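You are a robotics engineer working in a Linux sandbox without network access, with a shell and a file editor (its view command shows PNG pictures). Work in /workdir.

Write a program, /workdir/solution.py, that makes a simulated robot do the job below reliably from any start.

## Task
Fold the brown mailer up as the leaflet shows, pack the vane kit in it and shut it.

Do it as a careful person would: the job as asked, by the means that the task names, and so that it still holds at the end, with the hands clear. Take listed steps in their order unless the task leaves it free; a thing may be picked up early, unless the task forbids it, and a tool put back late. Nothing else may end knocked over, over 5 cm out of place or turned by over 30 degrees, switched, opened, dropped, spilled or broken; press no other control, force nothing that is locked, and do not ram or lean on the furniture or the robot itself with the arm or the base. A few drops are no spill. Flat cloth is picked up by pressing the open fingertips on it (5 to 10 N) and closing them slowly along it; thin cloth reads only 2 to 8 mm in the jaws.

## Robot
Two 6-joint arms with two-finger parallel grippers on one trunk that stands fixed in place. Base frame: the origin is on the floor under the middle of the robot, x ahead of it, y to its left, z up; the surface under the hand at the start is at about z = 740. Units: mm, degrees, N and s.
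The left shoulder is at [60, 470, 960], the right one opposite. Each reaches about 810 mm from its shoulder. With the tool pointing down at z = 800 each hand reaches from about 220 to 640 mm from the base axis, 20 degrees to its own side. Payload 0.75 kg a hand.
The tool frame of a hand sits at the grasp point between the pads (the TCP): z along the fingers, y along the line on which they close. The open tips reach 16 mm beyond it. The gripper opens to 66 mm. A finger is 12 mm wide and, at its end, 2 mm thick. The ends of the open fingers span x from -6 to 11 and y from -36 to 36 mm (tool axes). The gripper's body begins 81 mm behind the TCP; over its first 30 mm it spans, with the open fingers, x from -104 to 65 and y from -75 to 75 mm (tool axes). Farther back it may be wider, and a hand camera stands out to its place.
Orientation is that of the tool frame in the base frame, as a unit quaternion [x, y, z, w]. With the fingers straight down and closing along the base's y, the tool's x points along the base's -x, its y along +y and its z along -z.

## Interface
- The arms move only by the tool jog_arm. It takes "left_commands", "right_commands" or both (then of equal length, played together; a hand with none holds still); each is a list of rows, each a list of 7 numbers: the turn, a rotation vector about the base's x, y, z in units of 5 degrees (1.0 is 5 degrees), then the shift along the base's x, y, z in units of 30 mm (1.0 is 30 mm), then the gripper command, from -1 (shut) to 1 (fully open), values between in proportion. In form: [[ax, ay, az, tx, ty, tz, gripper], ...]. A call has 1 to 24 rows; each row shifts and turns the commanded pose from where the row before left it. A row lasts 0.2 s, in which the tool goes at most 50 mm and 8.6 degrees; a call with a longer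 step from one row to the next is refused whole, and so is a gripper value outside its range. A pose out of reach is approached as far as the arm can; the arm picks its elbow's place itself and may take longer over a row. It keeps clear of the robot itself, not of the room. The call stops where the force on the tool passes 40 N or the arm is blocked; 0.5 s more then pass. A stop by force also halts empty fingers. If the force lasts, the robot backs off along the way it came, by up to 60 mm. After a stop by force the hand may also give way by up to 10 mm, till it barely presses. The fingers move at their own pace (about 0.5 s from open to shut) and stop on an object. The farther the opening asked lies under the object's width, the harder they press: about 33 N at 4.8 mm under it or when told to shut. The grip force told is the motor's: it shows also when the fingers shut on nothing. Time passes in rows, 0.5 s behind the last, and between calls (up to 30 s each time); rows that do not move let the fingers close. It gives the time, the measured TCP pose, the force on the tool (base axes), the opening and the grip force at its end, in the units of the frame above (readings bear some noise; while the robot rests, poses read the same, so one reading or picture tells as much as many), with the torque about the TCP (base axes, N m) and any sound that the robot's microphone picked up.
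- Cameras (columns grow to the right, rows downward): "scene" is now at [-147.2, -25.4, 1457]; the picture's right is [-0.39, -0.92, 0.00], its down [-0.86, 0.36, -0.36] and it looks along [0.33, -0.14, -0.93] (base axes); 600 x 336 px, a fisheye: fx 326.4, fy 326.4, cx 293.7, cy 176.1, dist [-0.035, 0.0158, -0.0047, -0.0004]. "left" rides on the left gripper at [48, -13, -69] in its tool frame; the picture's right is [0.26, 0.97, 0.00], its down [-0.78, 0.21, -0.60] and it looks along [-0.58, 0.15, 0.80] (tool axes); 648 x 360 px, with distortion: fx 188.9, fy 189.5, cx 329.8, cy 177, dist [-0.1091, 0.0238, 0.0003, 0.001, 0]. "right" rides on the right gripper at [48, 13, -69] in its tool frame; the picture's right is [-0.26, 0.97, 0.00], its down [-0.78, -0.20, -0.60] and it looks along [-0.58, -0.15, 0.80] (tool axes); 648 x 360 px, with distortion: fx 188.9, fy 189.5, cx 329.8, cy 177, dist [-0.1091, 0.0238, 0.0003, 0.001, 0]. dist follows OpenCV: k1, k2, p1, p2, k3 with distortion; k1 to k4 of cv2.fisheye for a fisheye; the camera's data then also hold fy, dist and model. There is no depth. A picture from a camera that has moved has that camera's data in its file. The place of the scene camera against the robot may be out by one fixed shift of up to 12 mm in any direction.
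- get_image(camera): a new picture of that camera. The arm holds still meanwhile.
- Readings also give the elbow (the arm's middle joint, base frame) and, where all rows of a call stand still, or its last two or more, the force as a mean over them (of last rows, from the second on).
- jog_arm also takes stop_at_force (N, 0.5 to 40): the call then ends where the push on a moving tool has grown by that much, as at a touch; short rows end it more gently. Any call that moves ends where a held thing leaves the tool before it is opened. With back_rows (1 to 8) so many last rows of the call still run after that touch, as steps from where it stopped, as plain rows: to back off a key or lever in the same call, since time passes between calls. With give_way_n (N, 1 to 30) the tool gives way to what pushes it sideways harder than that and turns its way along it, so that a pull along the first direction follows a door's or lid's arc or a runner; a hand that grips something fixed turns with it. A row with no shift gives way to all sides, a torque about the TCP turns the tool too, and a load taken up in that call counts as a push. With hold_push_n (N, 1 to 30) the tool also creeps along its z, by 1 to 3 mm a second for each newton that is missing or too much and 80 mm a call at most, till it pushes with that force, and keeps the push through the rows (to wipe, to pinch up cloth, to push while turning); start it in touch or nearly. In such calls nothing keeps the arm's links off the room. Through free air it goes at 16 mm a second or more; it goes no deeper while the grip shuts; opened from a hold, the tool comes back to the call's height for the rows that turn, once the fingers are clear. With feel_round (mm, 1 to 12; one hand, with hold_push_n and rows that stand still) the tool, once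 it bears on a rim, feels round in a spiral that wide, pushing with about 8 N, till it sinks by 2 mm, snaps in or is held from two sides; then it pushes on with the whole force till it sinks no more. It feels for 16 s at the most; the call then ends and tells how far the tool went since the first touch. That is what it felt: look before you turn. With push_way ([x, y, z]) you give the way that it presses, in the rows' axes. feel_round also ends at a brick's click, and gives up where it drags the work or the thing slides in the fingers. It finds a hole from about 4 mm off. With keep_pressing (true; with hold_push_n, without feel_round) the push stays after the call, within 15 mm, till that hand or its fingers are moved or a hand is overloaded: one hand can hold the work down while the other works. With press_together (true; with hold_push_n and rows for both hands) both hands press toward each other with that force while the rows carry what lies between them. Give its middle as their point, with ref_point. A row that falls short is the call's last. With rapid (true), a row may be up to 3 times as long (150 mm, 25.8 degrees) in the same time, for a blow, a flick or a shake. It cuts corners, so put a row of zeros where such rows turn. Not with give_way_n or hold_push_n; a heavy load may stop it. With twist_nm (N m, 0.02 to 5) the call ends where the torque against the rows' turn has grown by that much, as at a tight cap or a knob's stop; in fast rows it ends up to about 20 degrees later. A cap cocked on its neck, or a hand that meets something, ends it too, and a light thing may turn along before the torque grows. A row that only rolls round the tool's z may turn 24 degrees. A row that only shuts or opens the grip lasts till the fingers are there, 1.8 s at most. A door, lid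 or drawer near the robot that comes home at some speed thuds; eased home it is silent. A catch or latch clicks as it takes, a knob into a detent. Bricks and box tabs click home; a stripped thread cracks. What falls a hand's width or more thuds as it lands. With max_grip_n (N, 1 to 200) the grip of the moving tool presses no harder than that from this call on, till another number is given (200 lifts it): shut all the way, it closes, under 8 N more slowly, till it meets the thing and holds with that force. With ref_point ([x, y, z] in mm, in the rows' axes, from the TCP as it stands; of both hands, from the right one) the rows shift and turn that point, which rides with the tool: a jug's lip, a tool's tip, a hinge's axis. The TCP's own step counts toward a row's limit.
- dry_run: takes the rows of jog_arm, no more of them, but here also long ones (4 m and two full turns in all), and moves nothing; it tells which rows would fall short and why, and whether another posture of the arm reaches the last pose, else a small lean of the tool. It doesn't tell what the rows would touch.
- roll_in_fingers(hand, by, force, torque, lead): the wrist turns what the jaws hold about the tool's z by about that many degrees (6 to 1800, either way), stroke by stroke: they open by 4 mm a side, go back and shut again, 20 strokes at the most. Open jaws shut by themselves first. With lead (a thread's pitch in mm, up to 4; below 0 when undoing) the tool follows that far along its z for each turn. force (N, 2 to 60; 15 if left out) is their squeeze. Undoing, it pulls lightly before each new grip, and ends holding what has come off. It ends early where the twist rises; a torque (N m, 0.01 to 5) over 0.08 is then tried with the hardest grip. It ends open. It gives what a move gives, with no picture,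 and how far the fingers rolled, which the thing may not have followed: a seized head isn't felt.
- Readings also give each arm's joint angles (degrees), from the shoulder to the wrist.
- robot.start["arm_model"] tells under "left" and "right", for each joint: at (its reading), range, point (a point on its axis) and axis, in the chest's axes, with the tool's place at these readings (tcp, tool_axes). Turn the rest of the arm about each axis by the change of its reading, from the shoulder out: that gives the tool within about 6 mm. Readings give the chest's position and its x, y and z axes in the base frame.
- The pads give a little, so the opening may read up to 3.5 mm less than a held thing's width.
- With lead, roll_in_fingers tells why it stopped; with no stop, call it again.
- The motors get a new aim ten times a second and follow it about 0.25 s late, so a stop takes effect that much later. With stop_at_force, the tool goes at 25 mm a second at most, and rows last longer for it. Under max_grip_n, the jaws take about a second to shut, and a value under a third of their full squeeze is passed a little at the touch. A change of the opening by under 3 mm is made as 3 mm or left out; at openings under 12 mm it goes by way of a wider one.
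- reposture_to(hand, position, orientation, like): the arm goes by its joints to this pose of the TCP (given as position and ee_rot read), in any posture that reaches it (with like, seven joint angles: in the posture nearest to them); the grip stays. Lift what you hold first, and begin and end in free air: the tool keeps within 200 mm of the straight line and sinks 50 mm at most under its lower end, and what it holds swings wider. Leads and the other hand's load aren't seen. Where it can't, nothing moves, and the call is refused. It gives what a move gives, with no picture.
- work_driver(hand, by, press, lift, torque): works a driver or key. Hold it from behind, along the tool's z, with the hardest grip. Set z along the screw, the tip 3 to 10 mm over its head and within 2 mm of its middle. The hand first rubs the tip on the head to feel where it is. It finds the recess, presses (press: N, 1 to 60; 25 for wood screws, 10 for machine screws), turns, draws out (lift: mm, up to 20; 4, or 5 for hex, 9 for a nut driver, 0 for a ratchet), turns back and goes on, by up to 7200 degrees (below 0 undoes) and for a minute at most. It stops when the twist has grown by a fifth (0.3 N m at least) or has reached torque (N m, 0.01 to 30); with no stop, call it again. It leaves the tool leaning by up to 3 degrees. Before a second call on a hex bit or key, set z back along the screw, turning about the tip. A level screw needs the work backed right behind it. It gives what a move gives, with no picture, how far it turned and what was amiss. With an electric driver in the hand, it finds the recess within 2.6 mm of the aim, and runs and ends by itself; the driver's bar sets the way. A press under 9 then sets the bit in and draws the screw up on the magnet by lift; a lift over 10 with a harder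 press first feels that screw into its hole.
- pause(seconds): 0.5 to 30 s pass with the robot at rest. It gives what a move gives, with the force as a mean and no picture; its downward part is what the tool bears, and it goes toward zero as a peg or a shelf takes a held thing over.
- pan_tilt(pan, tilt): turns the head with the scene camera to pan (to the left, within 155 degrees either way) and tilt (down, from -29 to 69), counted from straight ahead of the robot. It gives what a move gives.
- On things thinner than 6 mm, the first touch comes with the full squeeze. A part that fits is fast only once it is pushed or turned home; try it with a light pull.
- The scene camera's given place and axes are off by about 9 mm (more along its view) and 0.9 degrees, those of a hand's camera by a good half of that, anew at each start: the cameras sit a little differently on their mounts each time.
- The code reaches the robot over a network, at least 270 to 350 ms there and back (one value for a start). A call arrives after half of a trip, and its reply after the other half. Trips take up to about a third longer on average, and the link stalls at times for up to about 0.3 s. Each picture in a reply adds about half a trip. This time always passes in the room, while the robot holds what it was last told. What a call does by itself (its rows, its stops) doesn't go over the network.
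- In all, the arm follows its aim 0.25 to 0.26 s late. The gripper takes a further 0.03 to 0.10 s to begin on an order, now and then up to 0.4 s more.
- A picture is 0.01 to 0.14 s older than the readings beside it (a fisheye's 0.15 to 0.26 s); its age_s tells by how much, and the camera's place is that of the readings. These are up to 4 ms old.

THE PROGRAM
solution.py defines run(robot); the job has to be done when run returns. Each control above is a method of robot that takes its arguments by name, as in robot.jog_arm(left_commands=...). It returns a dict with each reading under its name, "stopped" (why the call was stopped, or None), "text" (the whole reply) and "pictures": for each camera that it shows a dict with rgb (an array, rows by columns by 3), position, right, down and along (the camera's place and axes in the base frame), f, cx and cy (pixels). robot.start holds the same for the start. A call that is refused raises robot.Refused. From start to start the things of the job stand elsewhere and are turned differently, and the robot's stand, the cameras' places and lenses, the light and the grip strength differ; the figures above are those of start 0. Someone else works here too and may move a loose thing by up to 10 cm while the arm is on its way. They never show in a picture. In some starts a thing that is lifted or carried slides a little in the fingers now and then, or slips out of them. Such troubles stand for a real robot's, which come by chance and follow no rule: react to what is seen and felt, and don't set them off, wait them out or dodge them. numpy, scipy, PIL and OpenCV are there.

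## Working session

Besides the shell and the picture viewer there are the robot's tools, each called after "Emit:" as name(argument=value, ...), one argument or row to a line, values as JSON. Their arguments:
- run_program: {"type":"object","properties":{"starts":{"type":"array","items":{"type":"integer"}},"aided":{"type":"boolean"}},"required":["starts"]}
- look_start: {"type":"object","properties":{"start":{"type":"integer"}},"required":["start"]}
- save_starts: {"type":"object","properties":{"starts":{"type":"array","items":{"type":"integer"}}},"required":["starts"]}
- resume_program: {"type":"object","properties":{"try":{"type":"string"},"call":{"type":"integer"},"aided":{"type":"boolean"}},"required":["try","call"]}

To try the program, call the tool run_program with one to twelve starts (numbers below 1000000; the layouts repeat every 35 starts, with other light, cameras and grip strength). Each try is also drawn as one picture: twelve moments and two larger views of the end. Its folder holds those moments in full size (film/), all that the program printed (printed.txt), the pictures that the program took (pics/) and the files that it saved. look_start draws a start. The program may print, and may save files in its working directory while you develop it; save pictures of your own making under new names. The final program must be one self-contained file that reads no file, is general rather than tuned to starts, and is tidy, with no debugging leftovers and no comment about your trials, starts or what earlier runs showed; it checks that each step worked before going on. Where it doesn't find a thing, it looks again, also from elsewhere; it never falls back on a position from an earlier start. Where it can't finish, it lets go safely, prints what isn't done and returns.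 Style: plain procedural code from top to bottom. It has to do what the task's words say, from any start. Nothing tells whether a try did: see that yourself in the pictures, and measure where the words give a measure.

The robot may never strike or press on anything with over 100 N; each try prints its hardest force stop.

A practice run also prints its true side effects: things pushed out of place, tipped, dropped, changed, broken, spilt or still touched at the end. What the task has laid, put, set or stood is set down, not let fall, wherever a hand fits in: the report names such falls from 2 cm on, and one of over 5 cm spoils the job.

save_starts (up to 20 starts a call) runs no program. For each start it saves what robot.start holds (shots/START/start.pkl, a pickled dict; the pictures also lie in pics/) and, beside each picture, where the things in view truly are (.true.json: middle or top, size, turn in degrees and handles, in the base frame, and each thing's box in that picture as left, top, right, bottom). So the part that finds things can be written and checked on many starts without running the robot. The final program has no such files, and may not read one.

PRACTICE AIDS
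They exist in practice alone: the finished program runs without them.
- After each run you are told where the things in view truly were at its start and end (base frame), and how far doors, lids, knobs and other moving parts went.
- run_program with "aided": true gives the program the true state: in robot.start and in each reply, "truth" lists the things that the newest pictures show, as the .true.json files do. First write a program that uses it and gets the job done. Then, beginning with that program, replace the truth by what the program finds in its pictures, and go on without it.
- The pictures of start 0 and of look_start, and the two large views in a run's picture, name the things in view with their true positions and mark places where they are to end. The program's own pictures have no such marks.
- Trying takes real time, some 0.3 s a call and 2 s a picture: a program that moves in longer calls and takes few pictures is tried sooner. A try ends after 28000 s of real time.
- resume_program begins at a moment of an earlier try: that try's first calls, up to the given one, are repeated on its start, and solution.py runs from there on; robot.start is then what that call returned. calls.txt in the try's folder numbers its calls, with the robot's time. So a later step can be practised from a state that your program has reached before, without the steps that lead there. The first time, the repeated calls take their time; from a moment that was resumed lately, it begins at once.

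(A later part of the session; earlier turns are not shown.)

```bash
cd /workdir && cat src/c_move.py src/d_prep.py
```

```text
# ---------------------------------------------------------------- moving
# A pose tells where the middle between the fingertips truly is, in the base frame, with the tool's axes, the grip
# and the force to push with. Each joint is sent ahead of its goal by its friction, in the way that it turns.

STIFFNESS = np.array([2.3, 3.0, 4.5, 1.0, 1.8, 0.7])
UP = np.array([0.0, 0.0, 1.0])
OPENING = 66.0

Pose = namedtuple('Pose', 'place axes grip push', defaults=(None, np.zeros(3)))


class Trouble(Exception):
    pass


def axes(heading, tilt=0.0, roll=0.0, lean=0.0):
    """Tool axes: the fingers point tilt degrees off straight down toward heading, and lean degrees to the left of it.
    With no roll they close across the heading and the camera looks along it."""
    return rz(heading) @ rx(lean) @ ry(-tilt) @ rz(roll) @ np.diag([-1.0, 1, -1])


def pose_of(hand, q):
    p, R = forward(hand, q + S['x'][JOINTS[hand]])
    return Pose(p + R @ TIP, R)


def tip_pose(hand):
    return pose_of(hand, joints(hand))


def goal_pose(hand):
    return pose_of(hand, S['goal'][hand])._replace(grip=S['grip'][hand], push=S['push'][hand])


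def joints_for(hand, pose, near=None):
    return inverse(hand, pose.place - pose.axes @ TIP, pose.axes, near) - S['x'][JOINTS[hand]]


def between(a, b, t):
    return Pose(a.place + (b.place - a.place) * t, rotmat(rotvec(b.axes @ a.axes.T) * t) @ a.axes)


def shifted(pose, by):
    return pose._replace(place=pose.place + by)


def levers(hand, q):
    """How far the fingertips go, in mm, for a degree of each joint."""
    return np.array([pose_of(hand, q + 0.01 * e).place - pose_of(hand, q).place for e in np.eye(6)]) / 0.01


def bend_for(hand, q, force):
    """How far each joint has to be sent past its place for the fingertips to push with this force."""
    return np.degrees(levers(hand, q)) / 1000 @ force / STIFFNESS if np.any(force) else np.zeros(6)


def go(robot, left=None, right=None, step=25.0, rest=0, **options):
    """Takes one hand or both through their poses, in step with each other, by at most step mm a row."""
    paths = {h: [goal_pose(h)] + list(p) for h, p in zip(HANDS, (left, right)) if p}
    length = max(len(p) for p in paths.values())
    aims = []
    for i in range(1, length):
        legs = {h: (p[min(i, len(p)) - 1], p[min(i, len(p) - 1)]) for h, p in paths.items()}
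        count = max(max(np.linalg.norm(b.place - a.place) / step, np.linalg.norm(b.push - a.push) / 5,
                        np.linalg.norm(rotvec(b.axes @ a.axes.T)) / min(7.5, 0.7 * step)) for a, b in legs.values())
        count = max(1, int(np.ceil(count - 0.05)))
        shares = np.arange(1, count + 1) / count
        if i == length - 1 and step > 12:
            shares = np.r_[shares[:-1], 1 - 0.3 / count, 1]
        grips = dict(S['grip'])
        for t in shares:
            for h, (a, b) in legs.items():
                q = joints_for(h, between(a, b, t), S['goal'][h])
                S['lead'][h] = np.clip(S['lead'][h] + (q - S['goal'][h]) / 0.12, -1, 1)
                S['goal'][h], S['push'][h] = q, a.push + (b.push - a.push) * t
                if b.grip is not None:
                    S['grip'][h] = grips[h] + (b.grip - grips[h]) * t
                S['sent'][h] = q - (S['trail'][h] * turning(h)).sum(0) + bend_for(h, q, S['push'][h])
            aims.append({h: (*forward(h, S['sent'][h]), S['grip'][h]) for h in paths})
    send(robot, aims + aims[-1:] * rest, options)
    for h in paths:
        if step > 12 and not np.any(S['push'][h]):
            learn_friction(h, 0.4)


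def send(robot, aims, options):
    """Turns aims into rows and plays them. A card that slides off a finger stops a call; the rest is played on."""
    hands = list(aims[0])
    while aims:
        rows, origins = [], []
        for i, aim in enumerate(aims):
            last = aims[i - 1] if i else S['aim']
            steps = {h: np.r_[rotvec(aim[h][1] @ last[h][1].T) / 5, (aim[h][0] - last[h][0]) / 30] for h in hands}
            parts = max(int(max(np.linalg.norm(s[:3]) / 1.7, np.linalg.norm(s[3:]) / 1.65)) + 1 for s in steps.values())
            if len(rows) + parts > 24 or (len(rows) > 12 and len(aims) > 24 and len(aims) - i < 5):
                break
            rows += [{h: [*(steps[h] / parts).round(6).tolist(), float(aim[h][2])] for h in hands}] * parts
            origins += [i] * parts
        S['reply'] = robot.jog_arm(**{h + '_commands': [row[h] for row in rows] for h in hands}, **options)
        fault = S['reply']['stopped'] or next((line for line in S['reply']['text'].splitlines() if 'out of reach' in line), None)
        slipped = fault and re.search(r'row (\d+).*held thing left', S['reply']['text'])
        if slipped:
            S['aim'].update({h: reading(h) for h in hands})
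            aims = aims[origins[int(slipped[1]) - 1]:]
        elif fault:
            for h in hands:
                rest_where_it_is(h)
            raise Trouble(str(fault))
        else:
            S['aim'].update({h: aim[:2] for h, aim in aims[origins[-1]].items()})
            aims = aims[origins[-1] + 1:]


def rest_where_it_is(hand):
    S['aim'][hand] = reading(hand)
    S['goal'][hand] = S['sent'][hand] = joints(hand)
    S['lead'][hand], S['push'][hand] = np.zeros(6), np.zeros(3)


def turning(hand):
    """For each joint, how far it has last turned backward and forward, as shares of one."""
    return (1 + np.outer([-1, 1], S['lead'][hand])) / 2


def learn_friction(hand, gain):
    """After a move through free air, what each joint trails its command by tells its friction and sag."""
    news = np.clip(joints(hand) - S['sent'][hand] - S['trail'][hand], -1.2, 1.2)
    S['trail'][hand] = S['trail'][hand] + gain * news * (turning(hand) > 0.95)


def move(robot, hand, poses, **options):
    go(robot, **{hand: poses}, **options)


def settle(robot, hand, within=2.2, tries=2):
    """Works off what a hand in free air is away from its goal by."""
    goal = goal_pose(hand)
    for _ in range(tries):
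        if np.linalg.norm(tip_pose(hand).place - goal.place) < within:
            return
        learn_friction(hand, 1.0)
        S['goal'][hand] = joints(hand)
        move(robot, hand, [goal], step=5)


def insist(robot, hand, way=None, tries=3, within=1.5, most=25.0):
    """Changes the push of a hand that bears on something till it is at its goal, along one way or altogether."""
    for _ in range(tries):
        goal, q = goal_pose(hand), S['goal'][hand]
        short = goal.place - tip_pose(hand).place
        give = np.array([levers(hand, q).T @ bend_for(hand, q, e) for e in np.eye(3)])
        short = short if way is None else way * (way @ short)
        if np.linalg.norm(short) < within:
            return
        push = goal.push + 0.9 * (np.linalg.solve(give, short) if way is None else short / (way @ give @ way))
        move(robot, hand, [goal._replace(push=push * min(1, most / np.linalg.norm(push)))], step=5)


def posture_for(hand, poses, wrist=0):
    """Joint angles at the first pose, with the wrist bent the way that leaves its joints room through all of them."""
    choices = []
    for flip in [wrist] if wrist else (1, -1):
        q = joints_for(hand, poses[0])
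        way = [np.r_[q[:3], wrap(q[3:] * [1, flip, 1] + np.array([90, 0, 90]) * (1 - flip))]]
        for a, b in zip(poses, poses[1:]):
            for t in (0.25, 0.5, 0.75, 1):
                way.append(joints_for(hand, between(a, b, t), way[-1]))
        room = ([175, 115, 175] - np.abs(np.array(way)[:, 3:] - [0, 10, 0])).min()
        choices.append((min(room, 10), way[0][4] * S['goal'][hand][4] > 0, flip, way[0]))
    return max(choices)[-1]


def reposture(robot, hand, q):
    p, R = forward(hand, q)
    try:
        S['reply'] = robot.reposture_to(hand=hand, position=p.tolist(), orientation=Rotation.from_matrix(R).as_quat().tolist(),
                                        like=np.insert(q * SENSE[hand], 2, 0).tolist())
    except robot.Refused as refusal:
        raise Trouble(str(refusal))
    rest_where_it_is(hand)
    if S['reply']['stopped']:
        raise Trouble(S['reply']['stopped'])
    S['aim'][hand], S['goal'][hand], S['sent'][hand] = (p, R), q, q


def home(hand):
    return Pose(np.array([330.0, 310.0 * SIDE[hand], TABLE + 230]), axes(-30 * SIDE[hand]), 1.0)


def swing(hand, pose, end):
    """A way to a pose along which the joints turn evenly, so that none of them meets its end."""
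    start, first = S['goal'][hand], goal_pose(hand)
    count = int(max(np.abs(end - start).max() / 7.0, np.linalg.norm(pose.place - first.place) / 35)) + 1
    way = [pose_of(hand, start + (end - start) * t)._replace(place=first.place + (pose.place - first.place) * t)
           for t in np.arange(1, count) / count]
    return [p._replace(grip=pose.grip) for p in way] + [pose]


def travel(robot, then=(), wrist=0, **poses):
    """Takes hands through free air to these poses, ready for the ones that follow.
    A wrist that has to bend the other way does so out at the side."""
    ways = {}
    for hand, pose in poses.items():
        end = posture_for(hand, [pose, *then], wrist)
        if end[4] * S['goal'][hand][4] < 0:
            aside = joints_for(hand, home(hand))[:3]
            if np.abs(S['goal'][hand][:3] - aside).max() > 5:
                there = np.r_[aside, S['goal'][hand][3:]]
                move(robot, hand, swing(hand, pose_of(hand, there), there), step=40)
            reposture(robot, hand, np.r_[aside, end[3:]])
        ways[hand] = swing(hand, pose, end)
    go(robot, **ways, step=40)


def backed(pose, by):
    """The pose drawn back along its fingers."""
    return shifted(pose, -by * pose.axes[:, 2])


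def at(x, y, z, heading=0.0, tilt=0.0, roll=0.0, lean=0.0, grip=None, push=(0, 0, 0), finger=(0, 0, 0)):
    """A pose in the mailer's axes. With finger, the point meant lies that far along the jaws toward the given side."""
    origin, turn = mailer_pose()
    R = axes(heading, tilt, roll, lean)
    offset = R[:, 1] * np.sign(R[:, 1] @ finger) * np.linalg.norm(finger)
    return Pose(origin + turn @ ([x, y, z] - offset), turn @ R, grip, turn @ push)


# ---------------------------------------------------------------- looking, pressing, sliding

FIRST_PLACE = np.array([352.0, 0.0, -145.0])
SECOND_PLACE = np.array([327.0, -10.0, -113.0])
WORK_PLACE = np.array([378.0, 0.0, -90.0])
KIT_PLACE = np.array([470.0, -330.0])
VIEWS = ((370, 170, 190, 50, 0, 0, 1), (280, 150, 120, 60, 10, -50, 1), (400, 160, 100, 90, 30, 80, 1),
         (330, 140, 90, 110, 45, 0, -1), (420, 150, 110, 100, 25, -20, -1))


def go_home(robot, *hands):
    """Lifts the hands straight up out of the work, then takes them aside."""
    hands = hands or HANDS
    rise = {h: goal_pose(h)._replace(push=np.zeros(3)) for h in hands}
    go(robot, **{h: [p, shifted(p, UP * np.clip(TABLE + 130 - p.place[2], 0, 110))] for h, p in rise.items()}, step=30)
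    travel(robot, **{h: home(h) for h in hands})


def survey(robot):
    """Finds the mailer with the head's camera, wherever it has got to."""
    for pan, tilt in ((0, 50), (20, 55), (-20, 55), (0, 50)):
        if S.get('head') != (pan, tilt):
            S['reply'], S['head'] = robot.pan_tilt(pan=pan, tilt=tilt), (pan, tilt)
        pic = take(robot, 'scene')
        may_have_moved(8, 3)
        if track(pic) > 0.65 or (find_mailer(pic) > 0.35 and track(pic) > 0.55):
            return pic
    raise Trouble('the mailer is not to be seen')


def calibrate(robot):
    """Looks at the mailer from several postures, which tells each arm's errors."""
    for x, y, z, heading, tilt, roll, wrist in VIEWS:
        travel(robot, wrist=wrist,
               **{h: Pose(np.array([x, y * s, TABLE + z]), axes(-heading * s, tilt, roll * s), 1.0) for h, s in SIDE.items()})
        for hand in HANDS:
            pic = take(robot, hand)
            if hand not in S.setdefault('mounted', set()) and find_mount(pic):
                S['mounted'].add(hand)
            track(pic)


def press(robot, force, **poses):
    """Lowers hands from just above these poses until they bear on what is there with this force."""
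    go(robot, **{h: [shifted(p, 10 * UP)] for h, p in poses.items()})
    free = {h: S['reply'][h + '_ft_force'][2] for h in poses}
    go(robot, **{h: [p, p._replace(push=-0.4 * force * UP)] for h, p in poses.items()}, step=5)
    for _ in range(3):
        short = {h: force - S['reply'][h + '_ft_force'][2] for h in poses}
        if max(np.abs(list(short.values()))) < 4:
            return
        go(robot, **{h: [p._replace(push=S['push'][h] - 0.7 * short[h] * UP)] for h, p in poses.items()}, step=5)


def fingertip(hand, place):
    """Shut fingers on a place, leaning toward their shoulder as far as the reach needs."""
    way = place - shoulder(hand)
    tilt = np.clip((np.hypot(*way[:2]) - 480) / 4.5, 5, 45)
    return Pose(place, axes(np.degrees(np.arctan2(way[1], way[0])), tilt), -1.0)


def slide(robot, **ways):
    """Presses fingertips on the first places of their ways and draws what lies under them along."""
    ways = {h: [fingertip(h, p) for p in way] for h, way in ways.items()}
    press(robot, 15, **{h: way[0] for h, way in ways.items()})
    go(robot, **{h: [p._replace(push=S['push'][h] + 4 * unit(p.place - before.place)) for before, p in zip(way, way[1:])]
                 for h, way in ways.items()}, step=12)
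    ends = {h: way[-1]._replace(place=tip_pose(h).place) for h, way in ways.items()}
    go(robot, **{h: [p, shifted(p, 30 * UP)] for h, p in ends.items()}, step=12)


def look_for_kit(robot):
    """Finds the kit on the table, with the head's camera or else with a hand's."""
    views = [None, ('right', 330, -150), ('right', 480, -200), ('right', 300, -330), ('left', 380, 130)]
    for view in views:
        if view:
            hand, x, y = view
            travel(robot, **{hand: Pose(np.array([x, y, TABLE + 240.0]), axes(-60 * SIDE[hand]), 1.0)})
        kit = find_kit(take(robot, view[0] if view else 'scene'))
        if kit is not None:
            return kit
    raise Trouble('the vane kit is not to be seen')


def clear_table(robot):
    """Slides the kit aside, out of the way of the blank and the hands."""
    for _ in range(5):
        kit = look_for_kit(robot)
        if np.linalg.norm(kit[:2] - KIT_PLACE) < 40:
            return
        above = fingertip('right', np.r_[kit[:2], TABLE + 90])
        travel(robot, right=above._replace(grip=1.0))
        near = find_kit(take(robot, 'right'))
        if near is not None and np.linalg.norm(near[:2] - kit[:2]) < 45:
            move(robot, 'right', [fingertip('right', np.r_[near[:2], TABLE + 60])])
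            way = np.linspace(near[:2], KIT_PLACE, 6)
            slide(robot, right=[np.r_[p, TABLE + KIT[2] + 2] for p in way])
        go_home(robot, 'right')
    raise Trouble('the vane kit could not be moved aside')


def stroke(start, end):
    """The ways of one or two fingertips that take the blank from one place and turn to another, or None."""
    spots = [(s * x, y) for s in (-1, 1) for x, y in ((172, 0), (115, 0), (55, -78), (45, 155), (55, 78), (0, 0))]
    ways = [np.array([np.r_[p[:2], TABLE + CARD + 1] + rz(p[2]) @ [*spot, 0] for p in np.linspace(start, end, 7)])
            for spot in spots]
    far = {h: [np.hypot(*(w - shoulder(h))[:, :2].T).max() if w[:, 0].min() > 255 else 1e3 for w in ways] for h in HANDS}
    if abs(end[2] - start[2]) < 0.1:
        hand = min(HANDS, key=lambda h: far[h][-1])
        return {hand: ways[-1 if far[hand][-1] < 560 else np.argmin(far[hand])]}
    pairs = [((a - b)[:, 1].min(), i, j) for i, a in enumerate(ways) for j, b in enumerate(ways)
             if far['left'][i] < 600 and far['right'][j] < 600]
    apart, i, j = max(pairs, default=(0, 0, 0))
    return {'left': ways[i], 'right': ways[j]} if apart > 150 else None


def square_up(robot, place):
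    """Slides and turns the blank to where both hands reach all its panels."""
    for _ in range(10):
        survey(robot)
        start = S['x'][PLACE].copy()
        off = np.r_[place[:2] - start[:2], wrap(place[2] - start[2])]
        say(robot, f'off {off}')
        if np.hypot(*off[:2]) < 10 and abs(off[2]) < 4:
            return
        turn = np.clip(off[2], -50, 50) if abs(off[2]) > 2.5 and np.hypot(*off[:2]) < 130 else 0
        end = start + [*off[:2], turn]
        ways = stroke(start, end) or stroke(start, start + [*off[:2], 0])
        travel(robot, **{h: fingertip(h, way[0] + 60 * UP) for h, way in ways.items()})
        slide(robot, **ways)
        S['x'][PLACE] = end if len(ways) == 2 else start + [*off[:2], 0]
        may_have_moved(10, 4)
        go_home(robot, *ways)
    raise Trouble('the blank could not be brought square')
```

```bash
cd /workdir && cat src/e_fold.py src/f_ears.py src/g_sides.py
```

```text
# ---------------------------------------------------------------- folding the front and the back

def grip_for(opening):
    return opening / OPENING * 2 - 1


def inward(hand):
    """The heading of a hand that reaches in from its own side of the mailer."""
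    return 90.0 - 90.0 * SIDE[hand]


def taken_along(pose, place):
    """The pose that goes with the mailer if that is put in another place."""
    turn = rz(place[2] - S['x'][PLACE][2])
    return pose._replace(place=np.r_[place[:2], TABLE] + turn @ (pose.place - mailer_pose()[0]), axes=turn @ pose.axes)


def caught_up(hand):
    """The mailer has gone along with the hand that holds it, by as much as that is off its goal across the front wall."""
    across = mailer_pose()[1][:, 1]
    S['x'][PLACE][:2] += across[:2] * (across @ (tip_pose(hand).place - goal_pose(hand).place))


def lift_off(robot, hand, back=60, rise=30):
    """Takes the push off a hand and draws it away."""
    pose = goal_pose(hand)._replace(push=np.zeros(3))
    move(robot, hand, [pose, backed(pose, 15)], step=12)
    move(robot, hand, [shifted(backed(pose, back), rise * UP)])


def wall_pose(hand, name, turn, radius=40.0, lag=0.0, opening=CARD, touch=-4.0, push=0.0, rise=0.0, x=78.0, tilt=None):
    """A hand astride the front or back wall, with its fingertips at this radius from the crease. The hand may lag
    behind the wall's turn; its outer finger then meets the wall touch mm up from its tip. The base may rise from the back."""
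    side = 1 if name == 'back' else -1
    tilt = tilt or 48.5 + 1.5 * side
    origin, frame = mailer_pose()
    wall, plane = [rx(side * (t - 90) - rise) for t in (turn, turn - lag)]
    crease = [-SIDE[hand] * x, 52.5, CARD / 2] + rx(-rise) @ [0, 52.5 * (side - 1), 0]
    point = crease + wall @ [0, side * CARD / 2, radius + touch] + plane @ [0, -side * opening / 2, -touch]
    grip = grip_for(opening) if opening > 12 else -1.0
    return Pose(origin + frame @ point, frame @ plane @ axes(inward(hand), tilt), grip, -push * UP)


def pry_pose(tip, force=0.0, grip=None, opening=OPENING, drag=0.0):
    """The right hand with one fingertip on the base and the other beyond the front wall's edge, tipped over the first."""
    origin, frame = mailer_pose()
    inner = np.array([55, -52.5 + 8 - (OPENING - opening) / 2, CARD])
    return Pose(origin + frame @ (inner - rx(-tip)[:, 1] * opening / 2), frame @ rx(-tip) @ axes(180), grip,
                frame @ [0, drag, -force])


def catch_pose(turn, opening, gap=0.0, push=0.0):
    """The left hand with its outer finger under the front wall's edge."""
    pose = wall_pose('left', 'front', turn, lag=turn - 62, opening=opening, touch=13, push=push, x=60)
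    return shifted(pose, -gap * mailer_pose()[1][:, 1])


def pry_front(robot, deeper=0.0):
    """Raises the front wall off the table. One right fingertip bears on the base, the other pinches the wall's edge
    against it and takes it up by friction while the hand tips over. The left hand waits beside it, catches the wall
    and turns it up. Tells whether it has the wall."""
    later = [taken_along(p, SECOND_PLACE) for p in tipping()]
    later += [taken_along(p, WORK_PLACE) for p in overbending('left', 'front', 145, 40, 60)]
    travel(robot, then=later, left=backed(catch_pose(22, 40, 11), 55))
    travel(robot, then=[pry_pose(0), pry_pose(30)], right=shifted(pry_pose(0, grip=1.0), 60 * UP))
    may_have_moved(3, 1)
    for hand in HANDS:
        print(track(take(robot, hand)), S['x'][PLACE], angle('front'))
    go(robot, right=[shifted(pry_pose(-7), 15 * UP)], left=[catch_pose(22, 40, 11)], step=15)
    for hand in HANDS:
        settle(robot, hand)
    lowest = []
    for tip, rise in ((-7, 5.3), (3, 0)):
        touch = shifted(pry_pose(tip), rise * UP)
        move(robot, 'right', [shifted(touch, 3 * UP), touch, touch._replace(push=-5 * UP)], step=5)
        now = tip_pose('right')
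        lowest.append(now.place[2] - abs(now.axes[2, 1]) * OPENING / 2)
    level = -1.45 - deeper - np.degrees((lowest[1] - lowest[0] - CARD) / OPENING)
    move(robot, 'right', [pry_pose(level, 5), pry_pose(level, 15)], step=3)
    say(robot, f'level {level:.1f} {np.array(lowest)}', hand='right')
    move(robot, 'right', [pry_pose(level, 15, grip_for(53))], rest=1, max_grip_n=10.5)
    say(robot, f"shut {S['reply']['right_gripper_width']} {S['reply']['right_gripper_force']}", hand='right')
    span = S['reply']['right_gripper_width']
    move(robot, 'right', [pry_pose(tip, 15, opening=span, drag=3) for tip in [level, *np.linspace(level + 1, 16, 6)]], step=6)
    caught_up('right')
    say(robot, f"up {S['reply']['right_gripper_width']} {S['reply']['right_gripper_force']}", S['watch'], hand='right')
    move(robot, 'left', [catch_pose(21, 16, 3), catch_pose(21, 11)], rest=1, step=5)
    say(robot, f"shut {S['reply']['left_gripper_width']} {S['reply']['right_gripper_width']}", S['watch'], hand='left')
    move(robot, 'right', [pry_pose(16, 3, 1.0, 64)], rest=2, max_grip_n=200)
    lift_off(robot, 'right', 60, 20)
    say(robot, f"off {S['reply']['left_gripper_width']}", S['watch'], hand='left')
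    if S['reply']['left_gripper_width'] > 2:
        move(robot, 'left', [catch_pose(t, CARD + (62 - t) / 5, push=4) for t in (32, 42, 52, 62)], step=6)
        say(robot, f"shut {S['reply']['left_gripper_width']}", S['watch'], hand='left')
        if 1 < S['reply']['left_gripper_width'] < 6:
            expect('front', 62, 3)
            return True
    move(robot, 'left', [goal_pose('left')._replace(grip=grip_for(20))])
    lift_off(robot, 'left', 50, 0)
    expect('front', 5, 4)
    may_have_moved(8, 4)
    return False


def carry(robot, hand, place):
    """The hand that holds the mailer takes it along the table to another place."""
    pose = goal_pose(hand)._replace(push=np.zeros(3))
    move(robot, hand, [taken_along(pose, p) for p in np.linspace(S['x'][PLACE], place, 5)], step=10)
    S['x'][PLACE] = place
    may_have_moved(3, 3)


def tipping():
    return [wall_pose('left', 'front', 62 - 0.35 * rise, push=2, rise=rise, x=60) for rise in np.linspace(0, 82, 8)]


def tip_base(robot):
    """The left hand tips the base up while the right hand holds the back wall down, which bends the back crease."""
    holder = at(55, 70, CARD + 2, 180, 35, -90, 30, grip=-1.0)
    travel(robot, then=[holder], right=shifted(holder, 60 * UP))
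    press(robot, 18, right=holder)
    say(robot, 'held', S['watch'], hand='right')
    S['lying'] = 'back'
    expect('back', 82, 3)
    move(robot, 'left', tipping(), step=12)
    S['reply'] = robot.pause(seconds=8)
    say(robot, 'up', S['watch'], hand='left')
    move(robot, 'left', tipping()[:3:-1], step=15)
    lift_off(robot, 'right', 30, 30)
    go_home(robot, 'right')
    S['lying'] = 'base'
    expect('back', 42, 6)
    move(robot, 'left', tipping()[3::-1], step=15)
    say(robot, 'down', S['watch'], hand='left')


def overbending(hand, name, degrees, radius, x):
    """The hand turns a wall in its jaws till it leans over the base; then the wall swivels on between the fingertips."""
    way = []
    for turn in [75, 90, 105, 120] + list(np.linspace(120, degrees, 4)[1:]):
        lag = max(turn - 122, 0)
        pose = wall_pose(hand, name, turn, radius, lag, CARD + 10 * np.sin(np.radians(lag)), 0, (turn - 50) / 5.5, x=x)
        way.append(pose._replace(grip=-1.0))
    return way


def overbend(robot, hand, name, degrees, x, seconds):
    """Bends the wall that is in the jaws far past upright and keeps it there, so that it stays upright afterwards."""
    move(robot, hand, overbending(hand, name, degrees, 44, x)[:2], step=10)
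    say(robot, f"upright {S['reply'][hand + '_gripper_width']}", S['watch'], hand=hand)
    radius = tip_pose(hand).place[2] - TABLE - CARD / 2
    caught_up(hand)
    way = overbending(hand, name, degrees, radius, x)
    move(robot, hand, way[2:4], step=8)
    say(robot, f"{S['reply'][hand + '_gripper_width']}", S['watch'], hand=hand)
    for p in way[4:]:
        move(robot, hand, [p], step=6, max_grip_n=13)
        say(robot, f"{S['reply'][hand + '_gripper_width']} {S['reply'][hand + '_gripper_force']}", S['watch'], hand=hand)
    for _ in range(2):
        insist(robot, hand, UP, 1, most=24)
        say(robot, f"insist {S['push'][hand]} {S['reply'][hand + '_gripper_width']}", S['watch'], hand=hand)
    S['reply'] = robot.pause(seconds=seconds)
    say(robot, 'held', S['watch'], hand=hand)
    expect(name, 0.7 * (degrees - 20), 5)
    move(robot, hand, [p._replace(push=p.push / 3) for p in way[-2:1:-1]] + [wall_pose(hand, name, 92, radius, x=x)], step=10)
    say(robot, 'back', S['watch'], hand=hand)
    move(robot, hand, [wall_pose(hand, name, 90, radius, x=x)._replace(grip=grip_for(28))], rest=1, max_grip_n=200)
    say(robot, 'open', S['watch'], hand=hand)
    lift_off(robot, hand, 50, 20)
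    may_have_moved(6, 3)


def grasp_wall(robot, hand, name, x):
    first = np.clip(angle(name), 52, 90)
    astride = wall_pose(hand, name, first, x=x)._replace(grip=grip_for(44))
    travel(robot, then=overbending(hand, name, 145, 40, x), **{hand: backed(astride, 80)})
    may_have_moved(2, 1)
    print(track(take(robot, hand)))
    astride = wall_pose(hand, name, min(first, angle(name)), 46, lag=min(angle(name) - first, 0), touch=8, x=x)
    move(robot, hand, [backed(astride, 60)._replace(grip=grip_for(44)), astride._replace(grip=grip_for(44))], step=15)
    settle(robot, hand)
    say(robot, 'round', S['watch'], hand=hand)
    move(robot, hand, [astride], rest=3)
    say(robot, f"shut {S['reply'][hand + '_gripper_width']}", S['watch'], hand=hand)
    move(robot, hand, [wall_pose(hand, name, max(first, 60), 46, push=4, x=x)], step=8)


# ---------------------------------------------------------------- the ears

def holding(hand, opening=CARD, turn=90.0, push=0.0):
    return wall_pose(hand, 'front', turn, 28, opening=CARD, push=push, x=36, tilt=38)._replace(grip=grip_for(opening))


def hold(robot, hand):
    """Takes the front wall deep in the jaws and bears down on it, which keeps the mailer still and that wall upright."""
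    turn = np.clip(angle('front'), 70, 90)
    travel(robot, then=[holding(hand)], **{hand: backed(holding(hand, 40, turn), 75)})
    may_have_moved(2, 1)
    print(track(take(robot, hand)), S['x'][PLACE], angle('front'))
    move(robot, hand, [backed(holding(hand, 40, turn), 50), holding(hand, 30, turn)], step=15)
    settle(robot, hand)
    move(robot, hand, [holding(hand, 0, turn)], rest=1, max_grip_n=200)
    move(robot, hand, [holding(hand, 0, push=6)], step=6)
    say(robot, f"hold {S['reply'][hand + '_gripper_width']}", ['front'], hand=hand)
    expect('front', 90, 1.5)
    may_have_moved(2, 1)


# a flap's turn; the sweeping fingertip's radius, distance from the flap and height over an ear's foot; swing, opening
SWEEP = ((0, 36, 15, 14, 28, 40), (0, 36, 4, 14, 28, 40), (25, 36, 3, 14, 20, 40), (55, 33, 4, 16, 8, 40), (90, 27, 3, 22, 0, 40),
         (115, 23, 2, 25, 0, 34), (135, 21, 1.5, 25, 0, 24), (155, 20, 1.5, 25, 0, 14), (172, 19, 1.5, 25, 0, 0))


def flap_way(hand, flap):
    """One finger sweeps an ear or a wing round its crease while the other comes up behind the panel that it hangs on;
    then the jaws pinch both."""
    s, w = -SIDE[hand], -1 if flap == 'front ear' else 1
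    way = []
    for turn, radius, off, height, swing, opening in SWEEP:
        crease, tilt = 84.9, 49 + min(turn, 90) / 15
        if flap == 'front ear':
            tilt, swing = 45, 0
        elif flap == 'wing':
            crease, tilt, radius, height = 77.1, 62, min(radius, 33), 112
        c, n = np.cos(np.radians(turn)), np.sin(np.radians(turn))
        x, y = crease + radius * c + off * n, 52.5 - radius * n + off * c
        way.append(at(s * x, w * y, height, inward(hand) + s * swing, tilt, grip=grip_for(opening),
                      finger=(0, -w * max(opening, 6) / 2, 0)))
    return way


def fold_flap(robot, hand, flap, seconds):
    name = f'{hand} {flap}'
    wall = PANELS[name][0]
    way = flap_way(hand, flap)
    travel(robot, then=way, **{hand: shifted(backed(way[0], 50), 20 * UP)})
    print(track(take(robot, hand)), S['x'][PLACE], angle(wall), angle(name))
    way = flap_way(hand, flap)
    move(robot, hand, [backed(way[0], 35), way[0]], step=15)
    W = [wall, name]
    for part in (way[1:5], way[5:]):
        move(robot, hand, part, step=6)
        say(robot, f"{S['reply'][hand + '_gripper_width']}", W, hand=hand)
    if seconds:
        S['reply'] = robot.pause(seconds=seconds)
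    expect(name, 92, 8)
    move(robot, hand, way[-2:3:-1] + [backed(way[4], 25)], step=10)
    move(robot, hand, [backed(way[4], 60)])
    say(robot, 'done', W, hand=hand)


def let_go(robot, hand):
    move(robot, hand, [holding(hand, 0), holding(hand, 26)], rest=1)
    move(robot, hand, [backed(holding(hand, 26), 55)], step=15)
    expect('front', 86, 3)
    may_have_moved(3, 2)


# ---------------------------------------------------------------- the side walls

# outer wall, top and inner wall; the leading fingertip's place along the inner wall and off it; lean, opening, tilt
ROLL = ((15, 6, 5, 35, 15, 45, 0, 8), (32, 10, 9, 34, 7, 45, 0, 18), (52, 14, 12, 32, 3, 45, 0, 30),
        (72, 18, 16, 31, 3, 45, 20, 38), (88, 28, 16, 31, 3, 45, 44, 38), (90, 55, 15, 31, 4, 38, 48, 38),
        (90, 74, 16, 32, 4.5, 30, 50, 38), (90, 88, 32, 34, 4.5, 15, 46, 38), (90, 88, 57, 35, 3, 4, 34, 38))


def side_pose(hand, x, z, lean, opening, tilt):
    """A hand that closes across its side wall, with its leading fingertip at this place."""
    origin, frame = mailer_pose()
    s = -SIDE[hand]
    turn = ry(s * lean)
    place = [s * x, tilt / 3, z] + turn @ [s * opening / 2, 0, 0]
    return Pose(origin + frame @ place, frame @ turn @ axes(90, tilt), grip_for(opening) if opening > 12 else -1.0)


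def roll_way(hand):
    """One finger takes the side up and over the ears while the other comes to lie outside; then the jaws pinch it home."""
    way = []
    for outer, top, inner, along, off, *rest in ROLL:
        turns = np.radians(np.cumsum([outer, top, inner, -90]))
        x, z = [88.3, CARD / 2] + np.array([np.cos(turns), np.sin(turns)]) @ [53, 6.9, along, off]
        way.append(side_pose(hand, x, z, *rest))
    return way


def heeled(hand, pose, degrees):
    """The pose of a hand that holds the mailer, when that is tipped over the base's edge on this hand's side."""
    origin, frame = mailer_pose()
    pivot = origin + frame @ [-SIDE[hand] * 88.3, 0, 0]
    turn = rotmat(-SIDE[hand] * degrees * frame[:, 1])
    return Pose(pivot + turn @ (pose.place - pivot), turn @ pose.axes, pose.grip)


def roll_side(robot, hand):
    holder = OTHER[hand]
    names = [f'{hand} {part}' for part in ('outer', 'top', 'inner')]
    W = names + [f'{hand} front ear', f'{hand} back ear', 'front', 'back']
    travel(robot, then=roll_way(hand), **{hand: side_pose(hand, 235, 70, 45, 0, 0)})
    print(track(take(robot, hand)), S['x'][PLACE])
    level, way = goal_pose(holder), roll_way(hand)
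    go(robot, **{holder: [heeled(holder, level, d) for d in (0, 5, 10)],
                 hand: [side_pose(hand, 235, z, 45, 0, 0) for z in (50, 30, 13)]}, step=10)
    take(robot, hand)
    say(robot, 'heeled', W, hand=hand)
    move(robot, hand, [side_pose(hand, 184, 13, 45, 0, 0)], step=10)
    say(robot, 'under', W, hand=hand)
    move(robot, hand, way[:1], step=8)
    go(robot, **{holder: [heeled(holder, level, 5), level], hand: [way[0], way[1]]}, step=8)
    say(robot, 'level', W, hand=hand)
    move(robot, hand, way[2:-1], step=6)
    say(robot, f"{S['reply'][hand + '_gripper_width']}", W, hand=hand)
    def tell(tag): say(robot, f"{tag} {S['reply'][hand + '_gripper_width']} {S['reply'][hand + '_gripper_force']} {[l for l in S['reply']['text'].splitlines() if 'click' in l or 'sound' in l]}", W[:5], hand=hand)
    way += [side_pose(hand, 68, 24, 0, 24, 38), side_pose(hand, 80.5, 25, 0, 9.5, 38)]
    move(robot, hand, way[-3:-1], step=6); tell('')
    move(robot, hand, way[-1:], step=4, rest=1); tell('pinch')
    for grip in (14, 10, 7):
        move(robot, hand, way[-1:], rest=1, max_grip_n=grip); tell(grip)
        move(robot, hand, [way[-1]._replace(push=-12 * UP)], step=4); tell('down')
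        if robot.truth[names[1]]['now'] > 85: break
    take(robot, holder)
    for name in names:
        expect(name, 90, 2)
    move(robot, hand, [way[-1]._replace(grip=grip_for(26))], rest=2, max_grip_n=200)
    say(robot, 'open', W, hand=hand)
    move(robot, hand, [shifted(goal_pose(hand), 60 * UP)])
    say(robot, 'off', W, hand=hand)
```

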